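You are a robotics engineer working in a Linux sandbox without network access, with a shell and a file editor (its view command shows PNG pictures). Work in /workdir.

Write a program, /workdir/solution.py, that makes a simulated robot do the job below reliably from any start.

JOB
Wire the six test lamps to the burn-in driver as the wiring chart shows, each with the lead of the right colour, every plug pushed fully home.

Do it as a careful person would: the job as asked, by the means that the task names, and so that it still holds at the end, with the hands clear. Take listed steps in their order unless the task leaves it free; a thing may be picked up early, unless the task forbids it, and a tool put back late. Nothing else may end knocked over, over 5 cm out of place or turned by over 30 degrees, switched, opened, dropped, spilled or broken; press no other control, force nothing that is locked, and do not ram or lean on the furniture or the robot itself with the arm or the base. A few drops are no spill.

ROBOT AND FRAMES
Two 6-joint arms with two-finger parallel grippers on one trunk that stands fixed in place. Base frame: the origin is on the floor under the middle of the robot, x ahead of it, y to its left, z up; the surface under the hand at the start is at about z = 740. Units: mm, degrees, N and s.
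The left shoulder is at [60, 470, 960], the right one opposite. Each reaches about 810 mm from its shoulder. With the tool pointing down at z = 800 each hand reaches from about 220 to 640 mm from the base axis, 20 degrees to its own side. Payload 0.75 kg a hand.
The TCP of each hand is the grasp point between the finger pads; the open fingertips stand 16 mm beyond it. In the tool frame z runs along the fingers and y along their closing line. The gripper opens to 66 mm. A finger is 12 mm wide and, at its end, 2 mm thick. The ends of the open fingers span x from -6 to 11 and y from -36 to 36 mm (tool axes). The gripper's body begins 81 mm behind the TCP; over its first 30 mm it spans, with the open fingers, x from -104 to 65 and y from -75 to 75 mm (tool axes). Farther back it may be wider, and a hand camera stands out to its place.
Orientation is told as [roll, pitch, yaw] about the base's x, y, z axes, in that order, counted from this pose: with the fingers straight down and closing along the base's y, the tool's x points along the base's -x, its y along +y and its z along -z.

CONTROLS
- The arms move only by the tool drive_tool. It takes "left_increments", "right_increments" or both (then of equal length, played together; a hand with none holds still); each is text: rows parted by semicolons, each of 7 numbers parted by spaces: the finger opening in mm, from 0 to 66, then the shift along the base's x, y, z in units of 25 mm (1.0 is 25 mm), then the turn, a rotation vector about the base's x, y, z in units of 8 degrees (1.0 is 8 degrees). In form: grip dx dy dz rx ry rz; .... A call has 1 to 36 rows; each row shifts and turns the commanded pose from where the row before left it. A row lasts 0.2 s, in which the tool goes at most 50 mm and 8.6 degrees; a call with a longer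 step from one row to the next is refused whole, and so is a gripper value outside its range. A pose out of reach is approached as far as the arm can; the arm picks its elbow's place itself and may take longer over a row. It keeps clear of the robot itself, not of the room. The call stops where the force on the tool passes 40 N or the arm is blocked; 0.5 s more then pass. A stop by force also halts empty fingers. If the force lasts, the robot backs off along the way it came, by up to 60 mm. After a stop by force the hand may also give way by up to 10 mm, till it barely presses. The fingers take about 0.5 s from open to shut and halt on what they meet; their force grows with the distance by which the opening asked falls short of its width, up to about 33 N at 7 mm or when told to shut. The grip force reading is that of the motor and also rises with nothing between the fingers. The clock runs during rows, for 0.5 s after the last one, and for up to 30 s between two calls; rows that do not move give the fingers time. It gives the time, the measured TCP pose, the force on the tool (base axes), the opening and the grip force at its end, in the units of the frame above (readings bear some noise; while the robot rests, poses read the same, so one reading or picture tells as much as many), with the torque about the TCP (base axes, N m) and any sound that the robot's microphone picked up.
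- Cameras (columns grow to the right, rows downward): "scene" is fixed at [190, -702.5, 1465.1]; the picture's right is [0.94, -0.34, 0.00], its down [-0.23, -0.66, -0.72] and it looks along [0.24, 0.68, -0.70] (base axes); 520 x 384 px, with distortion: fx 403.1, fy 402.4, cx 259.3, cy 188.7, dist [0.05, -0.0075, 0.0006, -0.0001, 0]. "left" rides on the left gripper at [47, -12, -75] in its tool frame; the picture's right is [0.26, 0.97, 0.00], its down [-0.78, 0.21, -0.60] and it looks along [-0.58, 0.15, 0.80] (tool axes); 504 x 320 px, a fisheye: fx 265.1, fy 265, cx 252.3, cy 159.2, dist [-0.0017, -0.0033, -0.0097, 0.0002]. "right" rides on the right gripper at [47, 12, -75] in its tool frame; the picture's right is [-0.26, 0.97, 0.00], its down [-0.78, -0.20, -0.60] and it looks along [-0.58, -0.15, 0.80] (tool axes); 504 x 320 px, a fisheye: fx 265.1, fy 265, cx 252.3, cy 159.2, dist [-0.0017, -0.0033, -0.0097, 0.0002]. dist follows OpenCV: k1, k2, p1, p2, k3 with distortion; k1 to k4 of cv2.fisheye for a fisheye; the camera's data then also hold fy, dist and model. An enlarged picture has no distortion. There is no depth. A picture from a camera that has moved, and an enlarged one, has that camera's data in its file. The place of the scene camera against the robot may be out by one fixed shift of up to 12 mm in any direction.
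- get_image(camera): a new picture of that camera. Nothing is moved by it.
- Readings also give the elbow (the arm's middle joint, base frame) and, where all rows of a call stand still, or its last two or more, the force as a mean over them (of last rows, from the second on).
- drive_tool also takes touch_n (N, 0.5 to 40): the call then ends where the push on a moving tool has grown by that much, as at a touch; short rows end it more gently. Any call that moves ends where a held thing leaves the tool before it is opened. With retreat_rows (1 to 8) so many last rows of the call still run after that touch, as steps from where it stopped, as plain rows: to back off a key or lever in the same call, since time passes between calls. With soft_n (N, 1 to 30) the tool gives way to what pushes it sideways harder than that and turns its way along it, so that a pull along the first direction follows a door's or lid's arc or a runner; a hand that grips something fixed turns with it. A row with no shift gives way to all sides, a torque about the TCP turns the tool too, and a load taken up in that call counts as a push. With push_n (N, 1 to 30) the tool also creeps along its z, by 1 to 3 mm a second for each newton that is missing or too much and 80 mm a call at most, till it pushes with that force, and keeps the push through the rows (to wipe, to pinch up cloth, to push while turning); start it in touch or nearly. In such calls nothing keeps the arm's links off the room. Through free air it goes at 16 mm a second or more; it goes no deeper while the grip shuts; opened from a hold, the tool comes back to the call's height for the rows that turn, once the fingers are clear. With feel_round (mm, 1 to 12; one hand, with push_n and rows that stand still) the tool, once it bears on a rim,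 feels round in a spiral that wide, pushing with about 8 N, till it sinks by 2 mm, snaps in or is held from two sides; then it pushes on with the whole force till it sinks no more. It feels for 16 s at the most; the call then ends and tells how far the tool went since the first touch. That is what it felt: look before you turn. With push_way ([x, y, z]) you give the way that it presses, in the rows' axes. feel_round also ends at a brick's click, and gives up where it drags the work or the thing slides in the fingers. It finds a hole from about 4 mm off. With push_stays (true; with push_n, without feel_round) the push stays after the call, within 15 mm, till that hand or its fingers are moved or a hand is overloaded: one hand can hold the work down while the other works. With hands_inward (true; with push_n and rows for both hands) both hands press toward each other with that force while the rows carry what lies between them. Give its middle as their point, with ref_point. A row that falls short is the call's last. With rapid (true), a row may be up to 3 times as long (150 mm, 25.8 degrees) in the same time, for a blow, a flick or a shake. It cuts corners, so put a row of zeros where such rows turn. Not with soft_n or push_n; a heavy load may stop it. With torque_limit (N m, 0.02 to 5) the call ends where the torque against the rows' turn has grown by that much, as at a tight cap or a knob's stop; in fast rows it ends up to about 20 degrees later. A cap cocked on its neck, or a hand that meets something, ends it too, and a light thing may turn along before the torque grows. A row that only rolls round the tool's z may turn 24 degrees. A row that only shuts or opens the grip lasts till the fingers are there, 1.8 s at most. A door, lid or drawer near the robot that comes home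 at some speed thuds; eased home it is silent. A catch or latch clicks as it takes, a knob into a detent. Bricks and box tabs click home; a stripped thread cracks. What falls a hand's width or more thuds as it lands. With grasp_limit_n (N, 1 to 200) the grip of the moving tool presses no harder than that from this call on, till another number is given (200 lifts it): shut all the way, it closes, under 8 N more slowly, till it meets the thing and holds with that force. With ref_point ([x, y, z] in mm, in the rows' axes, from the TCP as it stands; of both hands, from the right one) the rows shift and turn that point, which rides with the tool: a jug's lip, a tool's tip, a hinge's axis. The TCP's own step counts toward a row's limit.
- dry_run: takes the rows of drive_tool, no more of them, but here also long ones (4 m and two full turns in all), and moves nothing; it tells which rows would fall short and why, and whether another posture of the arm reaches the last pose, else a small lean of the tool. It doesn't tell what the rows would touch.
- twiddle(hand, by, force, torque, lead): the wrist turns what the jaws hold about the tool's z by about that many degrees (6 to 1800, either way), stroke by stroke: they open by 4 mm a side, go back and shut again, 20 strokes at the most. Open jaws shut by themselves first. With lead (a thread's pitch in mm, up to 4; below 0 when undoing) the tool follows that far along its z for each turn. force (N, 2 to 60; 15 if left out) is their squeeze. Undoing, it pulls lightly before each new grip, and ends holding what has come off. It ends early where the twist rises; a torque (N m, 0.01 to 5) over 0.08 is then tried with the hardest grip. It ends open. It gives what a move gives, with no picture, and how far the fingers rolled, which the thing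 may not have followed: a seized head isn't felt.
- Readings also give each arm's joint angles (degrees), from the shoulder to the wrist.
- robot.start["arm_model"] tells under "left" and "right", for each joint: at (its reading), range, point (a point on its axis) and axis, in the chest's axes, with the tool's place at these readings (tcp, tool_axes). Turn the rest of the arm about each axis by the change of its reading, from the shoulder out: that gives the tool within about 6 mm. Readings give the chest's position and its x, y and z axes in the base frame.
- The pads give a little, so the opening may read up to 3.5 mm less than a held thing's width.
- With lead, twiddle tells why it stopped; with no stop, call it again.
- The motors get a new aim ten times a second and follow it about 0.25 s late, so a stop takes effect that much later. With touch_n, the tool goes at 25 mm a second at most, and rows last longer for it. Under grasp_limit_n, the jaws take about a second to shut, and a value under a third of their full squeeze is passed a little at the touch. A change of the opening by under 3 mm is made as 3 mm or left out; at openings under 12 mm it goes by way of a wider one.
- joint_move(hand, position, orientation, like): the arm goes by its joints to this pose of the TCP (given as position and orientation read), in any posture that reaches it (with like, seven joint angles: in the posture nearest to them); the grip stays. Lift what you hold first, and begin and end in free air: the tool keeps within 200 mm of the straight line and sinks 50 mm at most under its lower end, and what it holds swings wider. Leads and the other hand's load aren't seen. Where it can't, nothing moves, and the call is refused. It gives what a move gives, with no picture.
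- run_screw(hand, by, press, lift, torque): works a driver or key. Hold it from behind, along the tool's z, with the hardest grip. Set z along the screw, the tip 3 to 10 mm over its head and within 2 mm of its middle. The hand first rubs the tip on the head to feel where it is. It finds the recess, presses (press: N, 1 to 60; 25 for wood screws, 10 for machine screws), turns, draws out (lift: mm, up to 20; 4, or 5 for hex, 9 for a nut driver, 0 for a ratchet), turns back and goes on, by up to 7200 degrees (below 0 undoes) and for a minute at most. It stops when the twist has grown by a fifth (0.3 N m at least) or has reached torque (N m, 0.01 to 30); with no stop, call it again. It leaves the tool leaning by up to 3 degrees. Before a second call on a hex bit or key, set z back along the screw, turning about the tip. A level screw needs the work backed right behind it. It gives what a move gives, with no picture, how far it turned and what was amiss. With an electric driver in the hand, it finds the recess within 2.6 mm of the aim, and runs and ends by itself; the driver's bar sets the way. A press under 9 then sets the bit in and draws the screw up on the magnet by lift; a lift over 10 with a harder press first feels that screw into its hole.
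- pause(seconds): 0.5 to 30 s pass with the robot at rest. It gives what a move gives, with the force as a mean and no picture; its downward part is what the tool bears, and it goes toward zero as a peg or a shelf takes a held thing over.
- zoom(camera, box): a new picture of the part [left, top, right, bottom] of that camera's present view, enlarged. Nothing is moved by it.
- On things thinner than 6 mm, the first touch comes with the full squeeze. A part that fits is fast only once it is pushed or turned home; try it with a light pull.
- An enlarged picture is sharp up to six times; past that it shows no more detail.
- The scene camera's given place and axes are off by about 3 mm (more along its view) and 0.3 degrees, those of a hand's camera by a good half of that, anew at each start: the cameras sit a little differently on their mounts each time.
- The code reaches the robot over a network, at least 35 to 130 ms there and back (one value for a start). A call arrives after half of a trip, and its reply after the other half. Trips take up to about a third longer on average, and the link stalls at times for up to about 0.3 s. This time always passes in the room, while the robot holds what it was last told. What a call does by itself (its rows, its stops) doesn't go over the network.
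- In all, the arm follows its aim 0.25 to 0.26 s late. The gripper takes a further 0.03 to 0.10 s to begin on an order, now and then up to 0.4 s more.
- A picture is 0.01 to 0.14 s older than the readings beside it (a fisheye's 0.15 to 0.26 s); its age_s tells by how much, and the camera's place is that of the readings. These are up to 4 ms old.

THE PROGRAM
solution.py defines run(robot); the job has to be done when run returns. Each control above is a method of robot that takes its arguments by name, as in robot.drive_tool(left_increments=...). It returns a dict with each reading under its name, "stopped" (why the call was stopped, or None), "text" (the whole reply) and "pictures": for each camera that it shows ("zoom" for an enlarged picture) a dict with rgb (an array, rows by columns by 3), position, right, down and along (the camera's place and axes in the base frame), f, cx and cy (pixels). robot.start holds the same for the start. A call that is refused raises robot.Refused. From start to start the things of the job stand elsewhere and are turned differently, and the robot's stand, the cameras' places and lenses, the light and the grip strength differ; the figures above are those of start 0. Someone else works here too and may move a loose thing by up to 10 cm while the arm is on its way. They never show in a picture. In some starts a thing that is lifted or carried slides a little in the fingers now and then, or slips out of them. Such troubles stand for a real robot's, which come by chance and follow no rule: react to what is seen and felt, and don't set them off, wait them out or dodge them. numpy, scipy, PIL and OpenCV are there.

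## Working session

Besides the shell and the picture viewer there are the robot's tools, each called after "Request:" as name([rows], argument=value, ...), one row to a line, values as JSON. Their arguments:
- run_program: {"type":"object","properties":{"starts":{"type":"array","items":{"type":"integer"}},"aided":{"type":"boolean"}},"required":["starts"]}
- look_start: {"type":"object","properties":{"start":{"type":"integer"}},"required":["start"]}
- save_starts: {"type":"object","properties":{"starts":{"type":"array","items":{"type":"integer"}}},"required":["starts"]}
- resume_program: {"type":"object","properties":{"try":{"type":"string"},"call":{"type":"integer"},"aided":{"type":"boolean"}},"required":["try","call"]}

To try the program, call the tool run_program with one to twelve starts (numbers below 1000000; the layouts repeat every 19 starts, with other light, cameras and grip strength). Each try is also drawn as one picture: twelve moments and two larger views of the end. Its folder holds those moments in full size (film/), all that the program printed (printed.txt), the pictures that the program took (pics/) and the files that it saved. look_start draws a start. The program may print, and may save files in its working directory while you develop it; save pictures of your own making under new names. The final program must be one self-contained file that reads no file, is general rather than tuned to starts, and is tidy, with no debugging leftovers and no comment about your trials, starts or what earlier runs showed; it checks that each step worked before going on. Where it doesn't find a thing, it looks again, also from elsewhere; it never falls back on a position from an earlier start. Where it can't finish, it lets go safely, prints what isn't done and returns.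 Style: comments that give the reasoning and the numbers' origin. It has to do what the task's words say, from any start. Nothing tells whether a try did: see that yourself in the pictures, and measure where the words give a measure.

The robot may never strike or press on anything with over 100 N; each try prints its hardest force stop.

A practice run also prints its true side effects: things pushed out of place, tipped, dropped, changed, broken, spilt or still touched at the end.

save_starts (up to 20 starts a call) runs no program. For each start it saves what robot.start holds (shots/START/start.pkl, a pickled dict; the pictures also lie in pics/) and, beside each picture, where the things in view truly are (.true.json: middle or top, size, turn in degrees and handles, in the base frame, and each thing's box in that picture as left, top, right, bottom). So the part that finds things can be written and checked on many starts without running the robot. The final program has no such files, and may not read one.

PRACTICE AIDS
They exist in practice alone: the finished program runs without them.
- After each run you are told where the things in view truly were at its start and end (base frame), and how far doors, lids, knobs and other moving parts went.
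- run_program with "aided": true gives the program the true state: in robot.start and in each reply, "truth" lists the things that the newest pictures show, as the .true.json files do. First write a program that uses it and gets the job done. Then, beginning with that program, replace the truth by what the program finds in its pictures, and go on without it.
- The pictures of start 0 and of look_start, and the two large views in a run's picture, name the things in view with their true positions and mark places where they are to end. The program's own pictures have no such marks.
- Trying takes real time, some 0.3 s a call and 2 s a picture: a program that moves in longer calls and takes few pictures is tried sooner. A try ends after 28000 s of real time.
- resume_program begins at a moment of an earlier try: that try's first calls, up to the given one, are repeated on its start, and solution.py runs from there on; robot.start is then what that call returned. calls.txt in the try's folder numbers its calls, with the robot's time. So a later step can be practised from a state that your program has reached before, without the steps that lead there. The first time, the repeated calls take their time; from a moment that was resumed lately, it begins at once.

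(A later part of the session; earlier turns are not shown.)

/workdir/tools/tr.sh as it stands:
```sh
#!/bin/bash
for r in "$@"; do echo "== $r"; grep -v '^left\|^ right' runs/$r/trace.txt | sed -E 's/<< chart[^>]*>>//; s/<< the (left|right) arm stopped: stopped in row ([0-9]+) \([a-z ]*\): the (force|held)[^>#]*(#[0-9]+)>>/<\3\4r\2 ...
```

```bash
cd /workdir && cat src/p6_hand.py
```

```text
# ---------------------------------------------------------------- handling a plug

# Corners of the hand that could meet a lamp (tool axes, one side). Those of a finger count from
# its inner face; the others are the rail, the housing and the camera.
FINGER_CORNERS = np.array([(-3, 2, 16), (8, 2, 16), (-26, 33, -45), (28, 33, -45)])
BODY_CORNERS = np.array([(-20, 77, -72), (22, 77, -72), (-30, 77, -95), (30, 77, -95),
                         (-35, 25, -85), (-104, 25, -97), (65, 25, -70)])
LAMP_HEIGHT = 120.0
PITCHES = (10, 15, 20, 25, 30, 35)  # less: knuckles meet the panel; more: fingers meet the table
ROLLS = (0, 8, 16, 24)              # toward the arm's own shoulder, which shortens its reach
SKEWS = (0, 15, -15, 30, -30, 45, -45)  # of the hand against a plug; closing turns the plug
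TWIST = np.linspace(0.0, 12.0, 5)   # the roll, row by row, that goes with a push


def planned_hold(pitch):
    """Where the plug's front face is to lie in the tool's axes, for a hand pitched like this.

    The fingertips end 1.5 mm over the table, and the knuckles 4 mm behind the front face.
    """
    sine, cosine = np.sin(np.radians(pitch)), np.cos(np.radians(pitch))
    ahead = max(16.0, 26 * cosine - 45 * sine + 4)
    below = FINGERTIP * cosine + 7.5 * sine + 1.5 - HALF_WIDTH
    return np.array([ahead, 0.0, -below]) @ hand_axes(pitch)


def grasp_pose(middle, heading, pitch):
    axes = hand_axes(pitch, 0, heading)
    return middle + BODY / 2 * direction(heading) - axes @ planned_hold(pitch), axes


def grasp_opening(skew):
    """Leaves some 5 mm to each side of the body."""
    return 25.0 + abs(skew) / 3


def shifted(pose, shift):
    return pose[0] + shift, pose[1]


def backed(pose, distance):
    """The pose drawn back along the fingers."""
    return shifted(pose, -distance * pose[1][:, 2])


class Hand:
    """What one arm does with a plug."""

    def __init__(self, arm):
        self.arm = arm
        self.sockets = Sockets(arm)
        self.front, self.pitch = None, None  # of the plug at the fingers, as in planned_hold
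        self.source = None                   # the pose in which a carried plug can be put back

    def cost(self, pose, opening=2 * HALF_WIDTH):
        """The arm's strain in a pose; inf if the hand would touch a lamp or the driver."""
        side = np.vstack([FINGER_CORNERS + opening / 2 * Y, BODY_CORNERS])
        corners = pose[0] + np.vstack([side, side * [1, -1, 1]]) @ pose[1].T
        low = corners[:, 2] < self.sockets.table + LAMP_HEIGHT + 3
        return np.inf if np.any(low & (self.sockets.gap(corners) < 2)) else self.arm.strain(*pose)

    def grasp_cost(self, plug, pitch, skew):
        pose = grasp_pose(plug.middle, plug.heading + skew, pitch)
        return self.cost(pose, grasp_opening(skew)) + (skew / 33) ** 2

    def socket_pose(self, name, gap, roll, pitch=None):
        """The pose that holds a plug's front face that far before a hole, in line with it.

        It is for the plug at the fingers, or with a pitch for one that is held as planned.
        """
        front, pitch = (self.front, self.pitch) if pitch is None else (planned_hold(pitch), pitch)
        axes = hand_axes(pitch, -roll * self.arm.side, self.sockets.heading)
        return self.sockets.point(gap, self.sockets.along[name], SOCKET_HEIGHT) - axes @ front, axes

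    def best_roll(self, name, pitch):
        """(cost, roll) for plugging in there; only a hole seen from close by will do."""
        if self.sockets.trust.get(name, 0.0) < 1.5:
            return np.inf, 0
        return min((self.cost(self.socket_pose(name, 0, roll, pitch))
                    + roll / 100 + ((pitch - 22) / 25) ** 2, roll) for roll in ROLLS)

    def best_lean(self, name):
        """(cost, roll, pitch) for working at a socket."""
        return min((*self.best_roll(name, pitch), pitch) for pitch in PITCHES)

    def travel(self, pose, height=95.0, **options):
        """Go to a pose by way of that height over the table, above the plugs already in."""
        start, level = self.arm.pose, self.sockets.table + height
        up, over = ([(np.r_[p[:2], level], a)] if p[2] < level - 2 else [] for p, a in (start, pose))
        # A leaning hand that turns far may straighten its wrist; then it stands upright halfway.
        halfway = turn(turn_between(start[1], pose[1]) / 2) @ start[1]
        upright = [(np.maximum((start[0] + pose[0]) / 2, [-np.inf, -np.inf, level]),
                    turn(np.degrees(np.cross(halfway[:, 2], -Z))) @ halfway)]
        with contextlib.suppress(Setback):
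            wrist = self.arm.path(up + over + [pose])[:, 4]
            if wrist.min() >= min(wrist[0], wrist[-1], 20) - 8:
                upright = []
        self.arm.move(*up, *upright, *over, pose, **options)

    def viewpoint(self, spot):
        """(cost, pose) to see a spot between the open fingertips, from 200 mm."""
        sight = np.array([-36.0, 12.0 * self.arm.side, 105.0])
        options = []
        for pitch, roll in itertools.product((-10, 0, 10, 20), (0, 15, 30)):
            axes = hand_axes(pitch, -roll * self.arm.side)
            pose = spot - axes @ sight, axes
            options.append((self.cost(pose, 66.0) + (pitch + 10 + roll) / 50, pose))
        return min(options, key=lambda option: option[0])

    def face(self, spot):
        cost, pose = self.viewpoint(spot)
        if cost == np.inf:
            raise Setback(f"the {self.arm.hand} camera cannot look at {np.round(spot)}")
        self.arm.grip = 66.0
        self.travel(pose, still=1)

    def overview(self, places):
        """Pictures of the mat's whole depth; the hand leans back, so its camera looks down."""
        self.arm.grip, pictures = 66.0, []
        for along in places:
            poses = [self.sockets.stand(215, along, 185, -22, roll, 0) for roll in (0, 10, 20, 30)]
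            if pose := next((pose for pose in poses if self.arm.strain(*pose) < 1.2), None):
                self.travel(pose, still=1)
                pictures.append(self.arm.look())
        return pictures

    def view_half(self):
        """A view of this arm's half of the mat."""
        return TableView(self.overview(self.arm.side * np.arange(20, 400, 90)), self.sockets)

    def holding(self):
        """The body is 14 mm wide, 16 over its corners, and the pads give by up to 3.5 mm."""
        return self.arm.grip == 0 and 10.5 <= self.arm.opening <= 15.0

    def close_on(self, pose, pitch):
        """Shut the fingers where they are, which is only nearly the planned pose."""
        self.pitch = pitch
        self.front = planned_hold(pitch) + (pose[0] - self.arm.pose[0]) @ pose[1] * [1, 0, 1]
        self.arm.set_grip(0.0)
        if not self.holding():
            raise Setback(f"the fingers closed to {self.arm.opening} mm, which is no plug")

    def pull(self, pose, step):
        """Draw a lead toward a pose, step mm at a time; tell whether it came without going taut.

        The arm gives about 2 mm per N, so that shows before a plug is pulled out of its seat.
        """
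        arm, way = self.arm, unit(pose[0] - self.arm.pose[0])
        for stage in zip(*arm.forward(np.delete(arm.path([pose], step), [0, -2], axis=0))):
            arm.move(stage, free=False)
            TRACE("lag", step, (stage[0] - arm.pose[0]) @ way)
            if (stage[0] - arm.pose[0]) @ way > step / 3:
                TRACE("note", "TIGHT", round(np.linalg.norm(pose[0] - stage[0])))
                return False
        return True

    def crowding(self, place, filled):
        """Above 1, fingers at this place would meet the panel, or a plug in a socket above it.

        At the sockets' height the open fingers are 35 mm wide to each side.
        """
        gap, along = self.sockets.gap(place), place @ self.sockets.axes[:, 1]
        apart = [np.hypot(max(gap - 45, 0), along - self.sockets.along.get(name, np.inf))
                 for name in filled]
        return (38 / max(min(apart + [gap + 12]), 10)) ** 3

    def plan_draw(self, view, plug, filled, toward):
        """Where to pinch a plug's cable and how to pull, so that the plug comes into the open.

        Gives the pose, the fingers' opening and the pull, or None if no stretch is free.
        """
        path = view.cable(plug)
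        room = view.room(plug, path)

        def room_at(place):
            return view.sample(room, place, 0, 1, 1).item()

        plans = []
        for place, heading in path[6::2]:
            tips = np.r_[place[:2], self.sockets.table]
            leans = [(hand_axes(pitch, 0, wrap(2 * (heading + skew)) / 2), (pitch + abs(skew)) / 60)
                     for pitch in (0, 12, 24) for skew in (0, 20, -20)]
            poses = [((tips - axes @ (5, 0, FINGERTIP), axes), odd) for axes, odd in leans]
            pinching, pose = min(((self.cost(pose) + odd, pose) for pose, odd in poses),
                                 key=lambda option: option[0])
            length = np.linalg.norm(plug.middle - place)
            pinching += max(8 - room_at(place) / 2, 0) + self.crowding(place, filled) + length / 150
            for swing, distance in itertools.product(range(-80, 81, 20), range(45, 140, 15)):
                pull = -distance * direction(swing)
                behind = plug.middle - place - pull
                end = place + pull + behind * min(length / np.linalg.norm(behind), 1)  # it trails
                # The hand must stay over the mat, off the trunk, and must not catch another cable.
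                if (self.sockets.gap(place + pull) < MAT and np.hypot(*(place + pull)[:2]) > 265
                        and view.sample(room, place + pull / 2, swing, distance, 1).min() > 5):
                    lying = (max(4 - room_at(end) / 9, 0) + self.crowding(end, filled)
                             + max(self.sockets.gap(end) - 190, 0) / 30 + abs(end[1] - toward) / 300)
                    plans.append((pinching + lying + distance / 300, pose, room_at(place), pull))
        for cost, pose, space, pull in sorted(plans, key=lambda plan: plan[0]):
            if cost < 5 + self.crowding(plug.middle, filled) and self.cost(shifted(pose, pull)) < 4:
                TRACE("draw", view, plug, path, cost, pose, pull)
                return pose, np.clip(2 * space - 24, 16, 36), pull
        return None

    def draw_clear(self, plug, filled, toward):
        """Draw a hemmed-in plug by its cable out from under the others; tell whether it could."""
        arm, behind = self.arm, plug.middle - 40 * direction(plug.heading)
        self.face(behind - 25 * X)
        view = TableView([arm.look(), *self.overview(behind[1] + np.array([-45, 45]))], self.sockets)
        if not (plan := self.plan_draw(view, view.find_again(plug) or plug, filled, toward)):
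            return False
        pose, opening, pull = plan
        arm.grip = opening
        self.travel(shifted(pose, 14 * Z), free=False)
        # The fingertips have to touch the mat, or the cable slips out under them. They jam if
        # they rub far over it, so they do most of their closing and opening just above it.
        for depth in 1.0, 3.0:
            arm.move(shifted(pose, 4 * Z), step=6, free=False)
            arm.set_grip(16.0, 1)
            arm.move(shifted(pose, -depth * Z), step=6, free=False)
            with contextlib.suppress(Setback):
                arm.set_grip(2.0)  # half the cable's thickness, for a light hold
            TRACE("note", "pinch", round(arm.pose[0][2] - pose[0][2], 1), arm.opening, round(arm.squeeze))
            if arm.squeeze > 2:
                break
        else:
            arm.move(shifted(pose, 7 * Z), free=False)
            raise Setback(f"the fingers did not catch the {plug.colour} cable")
        arm.move(shifted(pose, 7 * Z), free=False)
        self.pull(shifted(pose, 7 * Z + pull), 14)
        self.let_go()
        return True

    def take(self, plug, pitch, skew, insist=False):
        """Pick a plug up by its sides, after another look from close by.

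        If it is not seen from there, it has been moved; insist, if it is only hidden.
        """
        arm = self.arm
        arm.grip = 50.0
        self.travel(backed(grasp_pose(plug.middle, plug.heading + skew, pitch), 75), 80, still=1)
        seen = TableView([arm.look()], self.sockets).find_again(plug)
        if not (seen or insist):
            raise Setback(f"the {plug.colour} plug is no longer where it was seen")
        _, middle, heading, _ = seen or plug
        pose = grasp_pose(middle, heading + skew, pitch)
        # Other cables may hang over the plug. Shut fingers cannot straddle one; they come down
        # over the pin, sweep backward 7 mm above the body, and open only then.
        over = shifted(pose, (2 * HALF_WIDTH + 5.5) * Z)
        entries = (shifted(over, ahead * direction(heading)) for ahead in (18, 9))
        entry = next((p for p in entries if self.cost(p) < self.cost(over) + 1), over)
        arm.grip = 3.0
        arm.move(*(shifted(entry, up * Z) for up in (45, 10, 3, 0)), over, step=20, free=False)
        TRACE("over", arm.pose[0] - over[0])
        if arm.pose[0][2] < over[0][2] - 3:  # resting on the plug, they would fling it aside
            arm.move(shifted(over, 2 * Z), free=False)
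        arm.set_grip(grasp_opening(skew), 1)
        arm.move(pose, step=8, free=False)
        TRACE("down", arm.pose[0] - pose[0])
        high = arm.pose[0][2] - pose[0][2]
        if high > 1.2:  # fingers that press on the mat would jam as they move
            arm.move(shifted(pose, (high + 0.5) * Z), free=False)
        if high > 4.5:
            raise Setback(f"the fingers do not get down beside the {plug.colour} plug")
        self.close_on(pose, pitch)
        self.source = pose

    def aloft(self, place, height=CABLE + 100):
        """A pose high over a place; the higher it is, the more the hand has to lean outward."""
        position = np.r_[place[:2], self.sockets.table + height]
        hinge = unit(np.cross(position - self.arm.pivots[0], Z))
        poses = {lean: (position, turn(lean * hinge) @ hand_axes(self.pitch))
                 for lean in range(0, 71, 10)}
        return poses[min(poses, key=lambda lean: self.arm.strain(*poses[lean]) + lean / 80)]

    def lift_out(self):
        """Lift the held plug till its lead has trailed out from under the others and hangs free."""
        arm = self.arm
        under = self.sockets.point(120, arm.side * max(arm.side * arm.pose[0][1], 30), 0)
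        self.travel(self.aloft(under, 200), step=20, free=False)
        if not self.pull(self.aloft(under, CABLE + 120), 25):
            raise Setback("the lead is caught fast")
        TRACE("shot", self)

    def land(self, spot, heading):
        """Lay the far end of a lead that hangs from the hand down at a spot.

        The stiff cable leaves the held plug backward, so the other hangs 45 mm behind the hand,
        its pin 27 mm lower than the cable is long. Brushing the mat stills its swing; then it
        topples after the hand and lies with its pin along the heading.
        """
        TRACE("note", "LIFT", np.round(spot[:2]), round(heading))
        arm, over = self.arm, spot + 45 * X + (PIN + BODY / 2) * direction(heading)
        arm.move(self.aloft(over, CABLE + 80), self.aloft(over, CABLE + 38), step=15, free=False)
        arm.move(self.aloft(over, CABLE + 16), step=2, free=False)
        arm.move(self.aloft(over - 180 * direction(heading), 320), step=15, free=False)

    def pull_out(self, name, gap):
        """Take a plug that stands gap mm out from its socket, to set it in afresh."""
        _, roll, pitch = self.best_lean(name)
        pose = self.socket_pose(name, gap, roll, pitch)
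        self.arm.grip = 30.0
        self.travel(backed(pose, 45))
        self.arm.move(shifted(pose, -gap / 4 * Z), step=12, free=False)  # half in, it droops
        self.close_on(pose, pitch)
        for force in -14, -20, -26, -30:
            if self.plug_gap() < PIN:
                self.stroke(name, force, roll)
        self.arm.move(self.socket_pose(name, 35, roll), step=5, free=False)
        if not self.holding():
            raise Setback(f"the plug did not come out of socket {name}")
        below = self.sockets.point(80, self.sockets.along[name], HALF_WIDTH)
        self.source = grasp_pose(below, self.sockets.heading, pitch)

    def measure_hold(self):
        """See how the plug lies in the fingers: it may have slid or tilted on the way."""
        if not self.holding():
            raise Setback("the plug has slipped out of the fingers")
        tcp, tool = self.arm.pose
        front, axes = tcp + tool @ self.front, tool @ hand_axes(self.pitch).T
        picture = self.arm.zoom(front - 16 * axes[:, 0], 24)
        score, seen, tilt = fit_outline(picture, front, axes, (0, 6, -6, 11, -11, 16, -16))
        TRACE("hold", self, picture, front, axes, score, seen, tilt)
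        if score < 0.4:
            raise Setback("the plug does not lie in the fingers as it should")
        self.front, self.pitch = (seen - tcp) @ tool, self.pitch - tilt

    def plug_gap(self):
        """How far the front face of the plug at the fingers is from the panel."""
        tcp, tool = self.arm.pose
        return self.sockets.gap(tcp + tool @ self.front)

    def press(self, name, force, rolls, aside=0.0):
        """Push the plug along the hole with a force, while the hand goes through these rolls.

        The joints are springs: each is told to lead by what gives its share of that force.
        Merely aiming deeper would tilt the plug, since the wrist is the softest. Twisting frees
        both the pin and the joints from their friction.
        """
        arm, inward = self.arm, self.sockets.axes[:, 0]
        gap, joints, poses = self.plug_gap(), arm.joints, []
        for index, roll in enumerate(rolls):
            pose = shifted(self.socket_pose(name, gap - np.sign(index * force), roll), aside)
            ahead = arm.inverse(*pose, joints)
            if ahead is None:
                raise Setback(f"socket {name} is out of reach")
            if index:
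                arm.head(ahead - joints)
                _, _, hinges, pivots = arm.chain(ahead)
                levers = (self.sockets.hole(name) - pivots) / 1000
                poses.append(arm.aim(ahead, np.sum(hinges * np.cross(levers, force * inward), 1)))
            joints = ahead
        with contextlib.suppress(Setback):  # with the joints' friction, it may read over 40 N
            arm.send(poses, still=1)
        TRACE("press", self, name, force, rolls[-1])

    def stroke(self, name, force, roll, aside=0.0):
        """Press with a twist, then ease off and twist back."""
        self.press(name, force, roll + TWIST, aside)
        self.press(name, 0, roll + TWIST[::-1], aside)

    def plug_in(self, name):
        """Carry the held plug to a socket, set its pin into the hole and push it home."""
        arm, (inward, left, _) = self.arm, self.sockets.axes.T
        _, roll = self.best_roll(name, self.pitch)
        arm.snapped = False
        # The hole takes a pin that is 2 mm off. After a miss the next tries go round it.
        for aside in (0 * Z, 0 * Z, 2.5 * Z, -2.5 * Z, 2.5 * left, -2.5 * left):
            self.travel(shifted(self.socket_pose(name, 60, roll), 30 * Z), height=85, still=1)
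            self.measure_hold()
            _, roll = self.best_roll(name, self.pitch)
            if self.cost(self.socket_pose(name, 7, roll)) > 3.5:
                raise Setback("the plug has slid too far in the fingers")
            # Come down close to the panel, inside the cables that hang in front of it.
            near, nearer = (shifted(self.socket_pose(name, gap, roll), aside) for gap in (20, 12))
            arm.move(shifted(near, 25 * Z), near, step=20, free=False)
            arm.move(nearer, step=5)
            for _ in range(3):  # a taut cable holds the soft arm back, so it has to aim beyond
                short = np.cross(inward, np.cross(nearer[0] - arm.pose[0], inward))
                if np.abs(short).max() > 1.5:
                    TRACE("note", "taut", np.round(short[1:], 1))
                    aside = aside + np.clip(short, -5, 5)
                    arm.move(shifted(self.socket_pose(name, 12, roll), aside), step=3, free=False)
            TRACE("before", self, name)
            arm.move(shifted(self.socket_pose(name, PIN - 3, roll), aside), step=3, free=False)
            self.press(name, 7, [roll, roll], aside)
            for force in 17, 21, 24:  # under more, the fingers would only slip along the plug
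                if not arm.snapped and 4 < self.plug_gap() < PIN - 0.5:
                    self.stroke(name, force, roll, aside)
            if arm.snapped or self.plug_gap() < PIN - 2:
                self.open()
                return self.push_home(name, roll, self.pitch)
            arm.move(near, step=6, free=False)
        raise Setback(f"the pin did not find socket {name}")

    def push_home(self, name, roll, pitch):
        """Push a plug from behind, the fingertips astride its sleeve, harder till it snaps."""
        arm = self.arm
        self.pitch = pitch
        self.front = FINGER_CORNERS[0] * [1, 0, 1] + (BODY * X + 2 * Z) @ hand_axes(pitch)
        for gap in PIN, PIN + 8, PIN + 16:  # other cables may hold the soft arm back
            arm.move(self.socket_pose(name, gap, roll), step=12, free=False)
            TRACE("before", self, name)
            arm.set_grip(8.0, 1)  # the sleeve is 8.7 mm thick where it meets the body
            if arm.opening < 10.5:
                break
            TRACE("note", "fork", arm.opening)
            self.open()
        else:
            raise Setback(f"the fingers do not get behind the plug in socket {name}")
        arm.move(self.socket_pose(name, 1, roll), step=4, free=False)
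        for force in (20, 26, 32, 38, 38):
            last = arm.snapped  # it snaps 2 mm before its stop, so one more stroke follows
            self.stroke(name, force, roll)
            if last or self.plug_gap() < -6:
                break
        gap = self.plug_gap()  # a plug waits 3 mm out till it snaps; with none, nothing resists
        self.let_go()
        if not -6 < gap < (4.5 if arm.snapped else 1.5):
            raise Setback(f"the plug did not go home in socket {name}")

    def push_again(self, name):
        _, roll, pitch = self.best_lean(name)
        self.arm.grip, self.arm.snapped = 22.0, False
        self.travel(shifted(self.socket_pose(name, BODY, roll, pitch), 35 * Z))
        self.push_home(name, roll, pitch)

    def inspect(self, name):
        """How far the plug in a socket seems to stand out from the panel; nan if none is seen."""
        inward = self.sockets.axes[:, 0]
        hole = self.sockets.hole(name)
        self.face(hole - 16 * inward)
        picture = self.arm.zoom(hole - 18 * inward, 28)
        score, front, _ = fit_outline(picture, hole, self.sockets.axes, (0,))
        TRACE("inspect", self, name, picture, score, front, 0)
        return self.sockets.gap(front) if score > 0.4 else np.nan

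    def lay_down(self, pose):
        self.travel(shifted(pose, 2 * Z), free=False)
        self.let_go()

    def open(self, opening=22.0):
        """Take the push off first, or the hand would spring forward as the fingers open."""
        self.source = None
        with contextlib.suppress(Setback):  # what is about to slip out may end this call
            self.arm.send([self.arm.aim(self.arm.joints)])
        self.arm.set_grip(opening, 2)

    def let_go(self):
        self.open()
        self.arm.move(backed(self.arm.pose, 45), step=20, free=False)

    def recover(self):
        """After a setback: put a carried plug back, and get the open hand into free air."""
        for _ in range(4):
            source, self.source = self.source, None
            try:
                if source and self.arm.opening > 2:
                    self.lay_down(source)
                elif self.arm.pose[0][2] < self.sockets.table + 80:
                    self.let_go()
                return
            except Setback as trouble:
                print(trouble)
```

```bash
cd /workdir && cat tools/tq.sh; tools/tq.sh 032_start150 | head -150
```

```text
#!/bin/bash
# like tr.sh, but lines that went smoothly are cut down to their socket
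/workdir/tools/tr.sh "$@" | sed -E '/DRAW|LIFT|<[a-z]{4,}|TURN|taut|^==/!s/^#[0-9]+ t[0-9]+ ([a-z]{3})[a-z]* ([A-F1-6]) .*/\1\2/; s/ o-?[0-9.]+ d-?[0-9.]+//g; s/ h(0\.[0-9]+)\([^)]*\)-?[0-9]+/ h\1/g; s/ t[0-9]+ / /; s/ p[0-9]+ s-?[0-9]+//; s/(\(-?[0-9]+)\.[0-9],(-?[0-9]+)\.[0-9]\)/\1,\2)/g; s/ pinch / p/g' | grep -v '^  red' | awk '{ if (length($0)<6) printf "%s ",$0; else print $0 }'; echo
== 032_start150
#88 blu(407,8,1051) gre(390,134,1063) blu(401,76,996) gre(366,129,1185) blu(435,329,851) gre(468,-44,917) blu(376,460,832) gre(482,-321,859) LIFT [401.  -6.] -30 h0.74 F7:6.6 F17:1.8 F20:-0.6! F26:-1.0 IA:0.1 [blu517] LI
gre5 blu3 #282 red 1 l (401,74,-12) c0.5 cl111 cr0.0 DRAW n47 c0.6 (366,82) (-22,-39) p0.7 2.3 26 
#306 yellow 2 l (443,215,0) c1.0 cl93 cr0.1 DRAW n66 c1.2 (408,215) (-70,-25) p0.8 4.7 5 
#331 black 6 r (476,-146,0) c0.0 cl0 cr1.5 DRAW n66 c1.0 (400,-152) (-105,-0) p0.2 3.1 8 
blaD bla6 #429 red B l (414,134,-12) c0.0 cl37 cr0.0 DRAW n50 c0.8 (378,141) (-60,-0) p0.5 2.3 27 
red1 #482 red B l (382,160,46) c0.0 cl327 cr0.0 DRAW n66 c0.7 (356,133) (-45,-0) p0.7 2.3 27 <held#497r2> 
#499 red B l (383,160,48) c0.0 cl318 cr0.0 h0.91 F7:5.9 F17:-0.6! F20:8.7 <plug did not go home in sock#526> IB:0.6 [red517] 
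#527 F20:-0.5 F26:-0.6 F32:-0.8 F38:-1.0 F38:-1.2 IB:0.3 [red517] 
#546 white 4 r (436,-357,-8) c0.7 cl113 cr0.2 DRAW n66 c1.5 (400,-352) (-84,30) p-0.0 2.3 27 
#575 yellow C l (445,274,0) c0.4 cl77 cr0.5 DRAW n66 c1.0 (408,275) (-34,-28) p0.7 2.3 27 
#609 yellow 2 l (377,184,-6) c1.0 cl119 cr0.0 DRAW n42 c1.2 (332,190) (-10,59) p0.6 2.3 26 
#631 yellow C l (392,246,-20) c0.6 cl95 cr0.1 DRAW n47 c1.0 (349,263) (-30,52) p0.8 2.3 27 
yel2 yelC whiE #757 white 4 r (364,-304,12) c1.1 cl92 cr0.0 DRAW n66 c1.3 (328,-313) (-22,-39) p0.2 2.3 26 <held#772r2> 
#774 white 4 r (364,-301,18) c1.1 cl126 cr0.0 h0.61 F7:7.7 F17:3.8 F21:-0.5 F20:2.0 F26:1.5 F32:2.2 F38:2.2 F38:2.0 <plug did not go home in sock#811> I4:-1.0 [whi514] 
#812 F20:1.7 F26:1.1 F32:0.9 F38:0.6 F38:0.3 <plug did not go home in sock#830> F-14:26.8 h0.54 F7:5.1 F17:-1.8! F20:-0.9 I4:0.4 [whi517] IF:0.6 [gre516] IE:0.3 [whi517] ID:0.3 I6:0.7 I5:-0.2 [gre516] F20:-1.2 F26:-1.1 F32:-12.5 <plug did 
#904 green 5 r (465,-123,-78) c1.6 cl305 cr1.6 <fingers closed to 2.0 mm, wh#921> 
#923 green 5 r (452,-130,-88) c1.6 cl223 cr1.3 <fingers closed to 26.5 mm, w#938> 
#940 green 5 r (454,-128,-98) c2.2 cl194 cr1.3 h0.60 taut [7.6 1.3] taut [5.4 0.8] taut [4.  1.1] <force#962r8> I5:10.6 
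#967 F-14:1.0 F-20:26.7 gre(414,-285,907) LIFT [389. -71.] 30 h0.61 <plug has slid too far in the#1008> IF:-13.4 
#1013 << a green plug was not found on the mat #1028>> 
#1027 F20:-26.2S <plug did not go home in sock#1037> <fingers closed to 0.0 mm, wh#1040> I5:10.4 
#1044 green F r (317,-131,-164) c0.9 cl122 cr0.0 lag8 lag6 lag10 TIGHT 217 <lead is caught fast #1088> 
#1091 green F r (316,-121,152) c0.1 cl154 cr0.0 lag6 lag11 TIGHT 216 <lead is caught fast #1135> 
#1138 green F r (347,-106,168) c0.3 cl28 cr0.0 <fingers do not get down besi#1175> 
#1177 green F r (348,-112,152) c0.2 cl122 cr0.0 lag10 TIGHT 217 <lead is caught fast #1221> 
#1224 green 5 r (451,-324,-82) c0.4 cl148 cr2.8 DRAW n66 c2.2 (425,-269) (-60,103) p-0.1 2.3 27 
#1260 << a green plug was not found on the mat #1275>> 
#1274 F20:-23.9 <plug did not go home in sock#1284> <fingers closed to 0.0 mm, wh#1287> IF:-13.6 
#1291 green 5 r (463,-260,0) c0.4 cl0 cr4.4 DRAW n65 c1.7 (418,-253) (-30,52) p1.0 3.1 2 p0.7 4.3 6 
#1329 green 5 r (438,-213,24) c0.4 cl32 cr0.4 DRAW n60 c1.2 (403,-225) (-42,15) p-0.0 2.7 4 
#1362 green F r (412,-219,22) c0.4 cl0 cr0.2 gre(381,-171,910) LIFT [397. -81.] 30 h0.75 F7:4.3 F17:0.7 F20:-1.1! F26:-1.6 IF:0.6 [gre517] 
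#1425 <robot refused a call: dev ti#1426> << Not done: no plug is home in 5. #1427>> << t 1980.8 real 4550 heard ['pop', 'pop'] snaps 13 #1427>> 
```

```bash
cd /workdir && cat src/p2_arm.py; cat tools/sol_dev.py; cat tools/harness.py
```

```text
# ---------------------------------------------------------------- the arms

class Arm:
    """One arm, steered joint by joint, because sag, friction and reading errors sit there."""

    JOINTS = [0, 1, 3, 4, 5, 6]  # the third of the seven readings is no joint
    # Measured on the arms, shoulder to wrist: how far a moving joint trails its command
    # (degrees), how far weight pulls it down (degrees per N m), its stiffness (N m per degree).
    LAG = np.array([0.17, 1.17, 0.47, 0.15, 0.2, 0.17])
    SAG = np.array([0.0, 0.125, 0.06, 0.5, 0.5, 0.0])
    STIFFNESS = np.array([2.8, 2.4, 7.0, 1.0, 1.4, 0.5])
    # Likely size of what the readings miss: six joint zeros, the give of two wrist joints
    # (degrees per N m), the camera's shift (mm) and turn (degrees) on its mount.
    ERROR_SIZES = np.array([0.6] * 3 + [2.5] * 3 + [0.2] * 2 + [1.2] * 3 + [0.2] * 3)

    def __init__(self, robot, hand):
        self.robot, self.hand, self.other = robot, hand, None
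        self.side = 1.0 if hand == "left" else -1.0
        model = robot.start["arm_model"][hand]
        chest, chest_axes = (np.array(robot.start[f"chest {k}"]) for k in ("position", "axes"))
        self.zero = np.array(model["at"])[self.JOINTS]
        self.limits = np.array(model["range"])[self.JOINTS].T
        self.pivots = chest + np.array(model["point"])[self.JOINTS] @ chest_axes
        self.hinges = unit(np.array(model["axis"])[self.JOINTS] @ chest_axes)
        self.zero_tcp = chest + np.array(model["tcp"]) @ chest_axes
        self.zero_axes = Rotation.from_matrix((model["tool_axes"] @ chest_axes).T).as_matrix()
        self.errors = np.zeros(len(self.ERROR_SIZES))
        self.lag = self.LAG.copy()  # refined in use
        self.going = np.ones(6)     # the way each joint last went
        self.grip, self.snapped = 66.0, False
        self.note(robot.start)
        self.guess_command()
        self.lens = Picture(self, robot.start["pictures"][hand])

    def chain(self, joints):
        """TCP, tool axes, and each joint's axis and pivot; joints may be a stack."""
        steps = turn(((joints - self.zero)[..., None] * self.hinges).reshape(-1, 3))
        steps = np.moveaxis(steps.reshape(*joints.shape, 3, 3), -3, 0)
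        axes, shift = np.broadcast_to(np.eye(3), steps[0].shape), 0.0
        hinges, pivots = [], []
        for hinge, pivot, step in zip(self.hinges, self.pivots, steps):
            hinges.append(axes @ hinge)
            pivots.append(axes @ pivot + shift)
            axes = axes @ step
            shift = pivots[-1] - axes @ pivot
        tcp = axes @ self.zero_tcp + shift
        return tcp, axes @ self.zero_axes, np.array(hinges), np.array(pivots)

    def forward(self, joints):
        return self.chain(joints)[:2]

    def inverse(self, position, axes, near):
        """The joints nearest to near that give this pose, or None if it is out of reach."""
        joints, lever = np.array(near, float), 200.0  # a turn counts as the hand's length does
        for _ in range(40):
            tcp, tool, hinges, pivots = self.chain(joints)
            miss = np.r_[position - tcp, lever * np.radians(turn_between(tool, axes))]
            if np.abs(miss).max() < 0.005:
                return joints
            effect = np.c_[np.cross(hinges, tcp - pivots), lever * hinges]
            step = np.degrees(np.linalg.solve(effect @ effect.T + 0.01 * np.eye(6), effect @ miss))
            joints += step * min(1.0, 20.0 / np.abs(step).max())
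        return None

    def weight(self, joints):
        """Each joint's torque (N m) from upper arm, forearm and hand as rough point masses."""
        tcp, tool, hinges, pivots = self.chain(joints)
        masses = ((2, (pivots[1] + pivots[2]) / 2, 1.5), (3, (pivots[2] + pivots[4]) / 2, 1.5),
                  (6, tcp - 100 * tool[..., 2], 1.0))
        torque = np.zeros(hinges.shape[:-1])
        for count, place, kg in masses:
            moment = np.cross(place - pivots[:count], -0.00981 * kg * Z)
            torque[:count] += np.sum(hinges[:count] * moment, axis=-1)
        return torque.T

    def misreading(self, joints, errors):
        """True joint angles less the read ones."""
        return errors[:6] + np.r_[0, 0, 0, errors[6:8], 0] * self.weight(joints)

    def camera_pose(self, joints, mount, mount_axes, errors):
        tcp, tool = self.forward(joints + self.misreading(joints, errors))
        position = tcp + np.einsum("...ij,...j->...i", tool, mount + errors[8:11])
        return position, tool @ turn(errors[11:]) @ mount_axes

    @property
    def joints(self):
        return self.read_joints + self.misreading(self.read_joints, self.errors)

    @property
    def pose(self):
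        return self.forward(self.joints)

    def note(self, reply):
        """Take in a reply. The pose is told more finely than the joints, so it refines them."""
        position, orientation, angles, self.opening, self.squeeze = (
            reply[f"{self.hand}_{key}"]
            for key in ("position", "orientation", "joint angles", "gripper_width", "grip_force"))
        axes = Rotation.from_euler("xyz", orientation, degrees=True).as_matrix() @ TOOL_DOWN
        rough = np.array(angles, float)[self.JOINTS]
        fine = self.inverse(np.array(position), axes, rough)
        self.read_joints = rough if fine is None or np.abs(fine - rough).max() > 5 else fine
        self.snapped |= "snap" in str(reply.get("heard", ""))

    def guess_command(self):
        """After a stop both arms go on from the command that holds them where they are."""
        self.command = self.forward(self.read_joints - self.SAG * self.weight(self.read_joints))
        self.free_moves = 0

    def strain(self, position, axes):
        """How awkward a pose is: 0 is easy, over 1 is to be avoided, inf is out of reach.

        Near full stretch (606 mm, shoulder to wrist) the joints' friction reads as 30 N and
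        more and trips the force stop; with a straight wrist the forearm spins round.
        """
        toward = position - self.pivots[0]
        swing = -self.side * np.degrees(np.arctan2(toward[1], toward[0]))
        joints = self.inverse(position, axes, [swing, 35, 90, 0, 50, swing])
        if joints is None or np.any((joints < self.limits[0] + 5) | (joints > self.limits[1] - 5)):
            return np.inf
        pivots = self.chain(joints)[3]
        stretch = np.linalg.norm(pivots[4] - pivots[1])
        terms = (stretch - 440) / 110, (40 - joints[4]) / 26, (abs(joints[3]) - 50) / 50
        return float(np.sum(np.maximum(terms, 0.0) ** 4))

    def aim(self, joints, torque=0.0):
        """The pose to command so that the arm comes to these true joints and gives that torque."""
        weight = self.weight(joints)
        lead = self.going * self.lag
        lead[1] *= 0.4 + weight[1] / 20  # the shoulder's friction grows with its load
        lead += torque / self.STIFFNESS - self.SAG * weight
        return self.forward(joints - self.misreading(joints, self.errors) + lead)

    def head(self, change):
        """Note which way the joints are about to go; one that hardly moves stays as it was."""
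        self.going = np.where(np.abs(change) > 0.02, np.sign(change), self.going)

    def send(self, poses, still=0, **options):
        """Command these poses row by row, then stand still for so many rows."""
        rows = []
        for position, axes in poses:
            shift, twist = position - self.command[0], turn_between(self.command[1], axes)
            parts = int(max(np.linalg.norm(shift) / 48, np.linalg.norm(twist) / 8.3)) + 1
            rows += [np.r_[shift / 25, twist / 8] / parts] * parts
            self.command = position, axes
        rows += [np.zeros(6)] * still
        for first in range(0, len(rows), 36):
            text = ";".join(" ".join(f"{v:.5f}" for v in (self.grip, *row))
                            for row in rows[first:first + 36])
            reply = self.robot.drive_tool(**{f"{self.hand}_increments": text}, **options)
            self.note(reply)
            if reply["stopped"] or "out of reach" in reply["text"]:
                for arm in self, self.other:
                    arm.note(reply)
                    arm.guess_command()
                raise Setback(f"the {self.hand} arm stopped: {reply['stopped'] or 'out of reach'}")

    def path(self, waypoints, step=35.0):
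        """The joints along straight lines through true poses, step mm apart, closer at the end."""
        path, (position, axes) = [self.joints], self.pose
        for index, (goal, goal_axes) in enumerate(waypoints, 1):
            shift, twist = goal - position, turn_between(axes, goal_axes)
            rows = int(max(np.linalg.norm(shift) / step, np.linalg.norm(twist) / 6.0)) + 1
            shares = np.arange(1.0, rows + 1) / rows
            if index == len(waypoints):
                shares = np.r_[shares[:-1], 1 - 0.25 / rows, 1.0]
            for share in shares:
                ahead = self.inverse(position + share * shift, turn(share * twist) @ axes, path[-1])
                if ahead is None or ahead[4] < 0 < path[-1][4]:  # the wrist must not flip over
                    raise Setback(f"the {self.hand} arm does not reach {np.round(goal)}")
                path.append(ahead)
            position, axes = goal, goal_axes

    def move(self, *waypoints, step=35.0, still=0, free=True):
        """Go through true poses, step mm a row; free means that nothing is touched."""
        path, poses = self.path(waypoints, step), []
        for before, ahead in itertools.pairwise(path):
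            self.head(ahead - before)
            poses.append(self.aim(ahead))
        self.send(poses, still)
        if free:
            self.learn(path[-1])

    def learn(self, wanted):
        """Where a move through free air ended tells the lag, and the origin of the rows' steps."""
        self.free_moves += 1
        gain = max(1 / (self.free_moves + 0.2), 0.2)
        most = 15 if self.grip else 3  # with a plug in the hand, more may be the pull of its cable
        (position, axes), (implied, implied_axes) = self.command, self.aim(self.joints)
        self.command = (position + gain * np.clip(implied - position, -most, most),
                        turn(gain * np.clip(turn_between(axes, implied_axes), -1, 1)) @ axes)
        self.lag += 0.05 * self.going * np.clip(wanted - self.joints, -0.5, 0.5)

    def set_grip(self, opening, rows=3):
        self.grip = opening
        self.send([], rows)

    @property
    def rest(self):
        """High over the table in front of its own shoulder, out of the other arm's way."""
        return np.array([350.0, 390.0 * self.side, TABLE + 220]), hand_axes()

    def look(self):
        return Picture(self, self.robot.get_image(camera=self.hand)["pictures"][self.hand])

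    def zoom(self, point, radius):
        """An enlarged picture of what lies within that radius of a point."""
        self.lens.joints = self.read_joints
        self.lens.place()
        size = np.array(self.lens.grey.shape[::-1])
        half = min(self.lens.focal[0] * radius / np.linalg.norm(point - self.lens.position), 150)
        middle = np.clip(self.lens.project(point), half, size - half)
        box = [int(v) for v in (*(middle - half), *(middle + half))]
        return Picture(self, self.robot.zoom(camera=self.hand, box=box)["pictures"]["zoom"])


import sys; sys.path.insert(0,'/workdir/tools')
from harness import go
def run(robot): go(robot)
import sys; sys.path.insert(0,'/workdir/tools')
import core
from core import *
from rec import *
def draw(z,front,axes,txt=''):
    im=np.uint8(z.rgb[...,::-1]).copy()
    for sh in BODY_SHAPE,SLEEVE_SHAPE:
        cv2.polylines(im,[cv2.convexHull(np.int32(16*z.project(front+sh@axes.T)))],True,(255,0,255),1,cv2.LINE_AA,4)
    cv2.putText(im,txt,(5,25),0,.8,(0,255,255),2)
    return im
def mosaic(V):
    q=np.array([unit(p.position-V.grid)[...,2]*p.clear(V.grid) for p in V.pictures]);I=np.array([p.sample(p.rgb,V.grid) for p in V.pictures])
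    return np.uint8(np.take_along_axis(I,q.argmax(0)[None,...,None],0)[0]*V.seen[...,None])[...,::-1].copy()
def go(robot,body=None):
    R=Rec(robot);K=[];F=open('trace.txt','w',buffering=1);t0=time.time()
    def now(): return next((x['time_s'] for _,_,x in R.log[::-1] if 'time_s' in x),0)
    def P(*a): print(*a,end=' ',file=F,flush=True)
    def both(*a):
        if a[0]!='chart:': print('#%d'%len(R.log),*[str(x)[:110] for x in a])
        P('<<',*a,'#%d>>'%len(R.log))
    core.print=both
    def v(x): return '('+','.join('%.1f'%c for c in x)+')'
    def hook(k,*a):
        if k=='survey':
            s=a[0];P(s.arm.hand,v([s.distance,s.heading,s.table]),' '.join('%s%.1f'%(n+':',t) for n,t in s.trust.items() if t>.9),'t',now(),'\n')
        elif k=='scan': P(a[0][:3],*['(%d,%d,%d)'%(*m[:2],h) for _,m,h,_ in a[1]],*['<'+c[:3] for c in a[2]])
        elif k=='state':
            j=a[0];P('\n#%d t%d'%(len(R.log)-1,now()))
            arms=[h.arm for h in j.hands];S=[h.sockets.sightings for h in j.hands]
            for h in j.hands:h.sockets.sightings={};h.arm.robot=None
            pickle.dump((arms,j),open('state_%d.pkl'%(len(R.log)-1),'wb'))
            for h,s in zip(j.hands,S):h.sockets.sightings=s;h.arm.robot=R
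            if now()>LIMIT or len(j.home)>=HOMES: raise R.Refused('dev time limit')
        elif k=='fill':
            j,n,(_,m,hd,cl),cost,p,sk,h,cr=a;P(j.colours[n],n,h and h.arm.hand[0],'(%d,%d,%d)'%(m[0],m[1],hd),'c%.1f p%d s%d cl%d cr%.1f'%(cost,p,sk,cl,cr))
        elif k=='over': P('o%.1f'%a[0][2])
        elif k=='down': P('d'+v(a[0]))
        elif k=='hold':
            h,z,f,ax,s,seen,t=a;P('h%.2f'%s+v((seen-f)@ax)+'%d'%t);cv2.imwrite('hold_%03d.jpg'%len(R.log),draw(z,seen,ax@turn(-t*Y),'%d %.2f'%(len(R.log),s)));K.append((k,len(R.log)-1,h.arm.hand,z.position,z.axes,f,ax,h.front,h.pitch))
        elif k=='before':
            h,n=a;p,T=h.arm.pose;P('b'+v(((p+T@h.front-h.sockets.hole(n))@h.sockets.axes)[1:]))
        elif k=='press':
            h,n,f,r=a;P('F%d:%.1f'%(f,h.plug_gap())+'!'*('snap' in str(R.log[-1][2].get('heard')))+'S'*bool(R.log[-1][2]['stopped']))
        elif k=='turn': P('TURN',a[0].arm.hand,a[1],v(a[2]))
        elif k=='draw':
            V,pl,path,cost,pose,pull=a;P('DRAW n%d c%.1f'%(len(path),cost),v(pose[0][:2]),v(pull[:2]))
            im=cv2.resize(mosaic(V),None,fx=2,fy=2);px=lambda p:np.int32(2*(p-V.grid[0,0])@V.sockets.axes[:,:2])
            for p,_ in path: cv2.circle(im,px(p),1,(255,0,255),-1)
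            cv2.circle(im,px(pl.middle),4,(255,0,255),1);cv2.arrowedLine(im,px(pose[0]),px(pose[0]+pull),(255,255,0),1);r=np.clip(px(pl.middle)[1],200,1000)
            cv2.imwrite('draw_%03d.jpg'%len(R.log),im[max(r-260,0):r+260])
        elif k=='note': P(*a)
        elif k=='lag':
            if a[0]>20 and a[1]>5.5: P('lag'+'%d'%round(a[1]))
        elif k=='shot' and 'truth' in R.start:
            x=R.get_image(camera='scene');cv2.imwrite('shot_%03d.jpg'%len(R.log),np.uint8(x['pictures']['scene']['rgb'])[...,::-1])
            P(*['%s(%d,%d,%d)'%(t['name'][:3],*t['centre']) for t in x['truth'] if t['name'].endswith('plug') and 1200>t['centre'][2]>756 and abs(t['centre'][0]-517)>2])
        elif k=='inspect':
            h,n,z,s,f,t=a;P('I%s:%.2f'%(n,s)+v(((f-h.sockets.hole(n))@h.sockets.axes)[:2]));cv2.imwrite('insp_%03d.jpg'%len(R.log),draw(z,f,h.sockets.axes@turn(-t*Y),'%s %.2f'%(n,s)));K.append((k,len(R.log)-1,h.arm.hand,z.position,z.axes,h.sockets.hole(n),h.sockets.axes,n))
            for t in R.log[-1][2].get('truth') or []:
                if t['name'].endswith('plug') and np.linalg.norm(t['centre']-h.sockets.hole(n)+14*X)<19: P('[%s%d]'%(t['name'][:3],t['centre'][0]))
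        elif k=='end':
            both('t',now(),'real',int(time.time()-t0),'heard',[str(x['heard'])[:30] for _,_,x in R.log if 'heard' in x and 'snap' not in str(x['heard'])],'snaps',sum('snap' in str(x.get('heard')) for _,_,x in R.log))
    HOOK.append(hook)
    try: (body or core.run)(R)
    finally: R.dump();pickle.dump(K,open('zooms.pkl','wb'))
LIMIT=1900;HOMES=99
```

```bash
cd /workdir && grep -n -A1 '^#812' runs/032_start150/trace.txt | cut -c1-1500; grep '^#88' runs/032_start150/trace.txt | cut -c1-1500; grep -E '^#2[0-9][0-9]' runs/032_start150/trace.txt | cut -c1-600
```

```text
26:#812 t1122 b(1.7,0.5) F20:1.7 F0:3.1 F26:1.1 F0:3.2 F32:0.9 F0:2.8 F38:0.6 F0:3.2 F38:0.3 F0:3.1 << the plug did not go home in socket 4 #830>> F-14:26.8 F0:29.9 h0.54(1.8,-0.6,1.4)6 b(-0.0,0.6) F7:5.1 F17:-1.8! F0:-1.4 b(0.9,0.2) F20:-0.9 F0:0.1 I4:0.94(0.4,0.6) [whi517] IF:0.51(0.6,1.0) [gre516] IE:0.98(0.3,0.7) [whi517] ID:0.64(0.3,0.7) I6:0.63(0.7,0.3) I5:0.48(-0.2,-1.1) [gre516] b(0.4,2.7) F20:-1.2 F0:0.4 F26:-1.1 F0:-1.5 F32:-12.5 F0:-12.2 << the plug did not go home in socket 5 #879>> F-14:18.1 F0:16.6 << the plug did not come out of socket 5 #885>> I5:0.08(9.7,-3.4) I4:0.96(-0.4,0.5) [whi517] I3:0.65(-0.3,1.1) [blu516] I2:0.66(-0.7,0.5) [yel516] I1:0.86(-0.2,1.3) [red517] IC:1.03(0.5,0.5) [yel517] IB:0.79(0.5,0.7) [red517] IA:0.68(-0.0,0.3) [blu517] 
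27-#904 t1254 green 5 r (465,-123,-78) c1.6 p20 s30 cl305 cr1.6 o1.8 d(3.1,-3.3,3.7) << the fingers closed to 2.0 mm, which is no plug #921>> 
#88 t112 o1.2 d(0.0,-0.9,0.5) o0.5 d(0.3,0.2,1.1) blu(407,8,1051) gre(390,134,1063) blu(401,76,996) gre(366,129,1185) blu(435,329,851) gre(468,-44,917) blu(376,460,832) gre(482,-321,859) LIFT [401.  -6.] -30 h0.74(-0.6,0.4,0.0)0 b(-0.9,0.2) F7:6.6 F17:1.8 F0:2.1 b(-0.4,0.4) F20:-0.6! F0:0.2 F26:-1.0 F0:0.1 IA:0.76(0.1,0.9) [blu517] LIFT [ 395. -114.] 30 h0.71(-1.5,-0.7,1.4)6 b(-0.7,-0.6) F7:5.0 F17:-0.4 F0:-0.6 b(0.3,-0.7) F20:-1.0! F0:-0.7 F26:-1.4 F0:-0.8 IF:0.62(0.8,0.2) [gre517] red (402,75,-12) (413,134,-12) <blu yel (445,215,-2) (442,275,0) <blu blu (404,-47,-72) gre (420,-89,52) whi (435,-357,-6) (427,-417,-8) bla (476,-207,0) (474,-147,0) <gre 
#215 t304 green 5 r (421,-87,52) c0.3 p20 s0 cl7 cr0.0 o0.5 d(-0.6,0.4,0.4) h0.73(-0.3,-0.4,-0.0)0 b(-0.2,-0.1) F7:6.8 F17:0.3! F0:0.4 b(0.3,0.7) F20:-0.8 F0:0.3 I5:0.65(1.4,0.1) [gre517] 
#243 t346 blue 3 l (404,-47,-72) c1.9 p30 s0 cl0 cr0.1 o0.8 d(1.9,-1.6,1.6) h0.48(-8.0,1.1,1.4)6 b(-0.2,0.2) F7:4.7S F17:4.3 F0:4.6 F21:4.2 F0:4.8 F24:4.2 F0:4.9 b(0.2,-5.0) F20:3.2 F0:4.7 F26:-0.6! F0:0.8 F32:-1.2 F0:0.4 I3:0.65(0.2,1.0) [blu516] 
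#282 t414 red 1 l (401,74,-12) c0.5 p25 s0 cl111 cr0.0 DRAW n47 c0.6 (366.5,82.4) (-22.5,-39.0) pinch 0.7 2.3 26 
```

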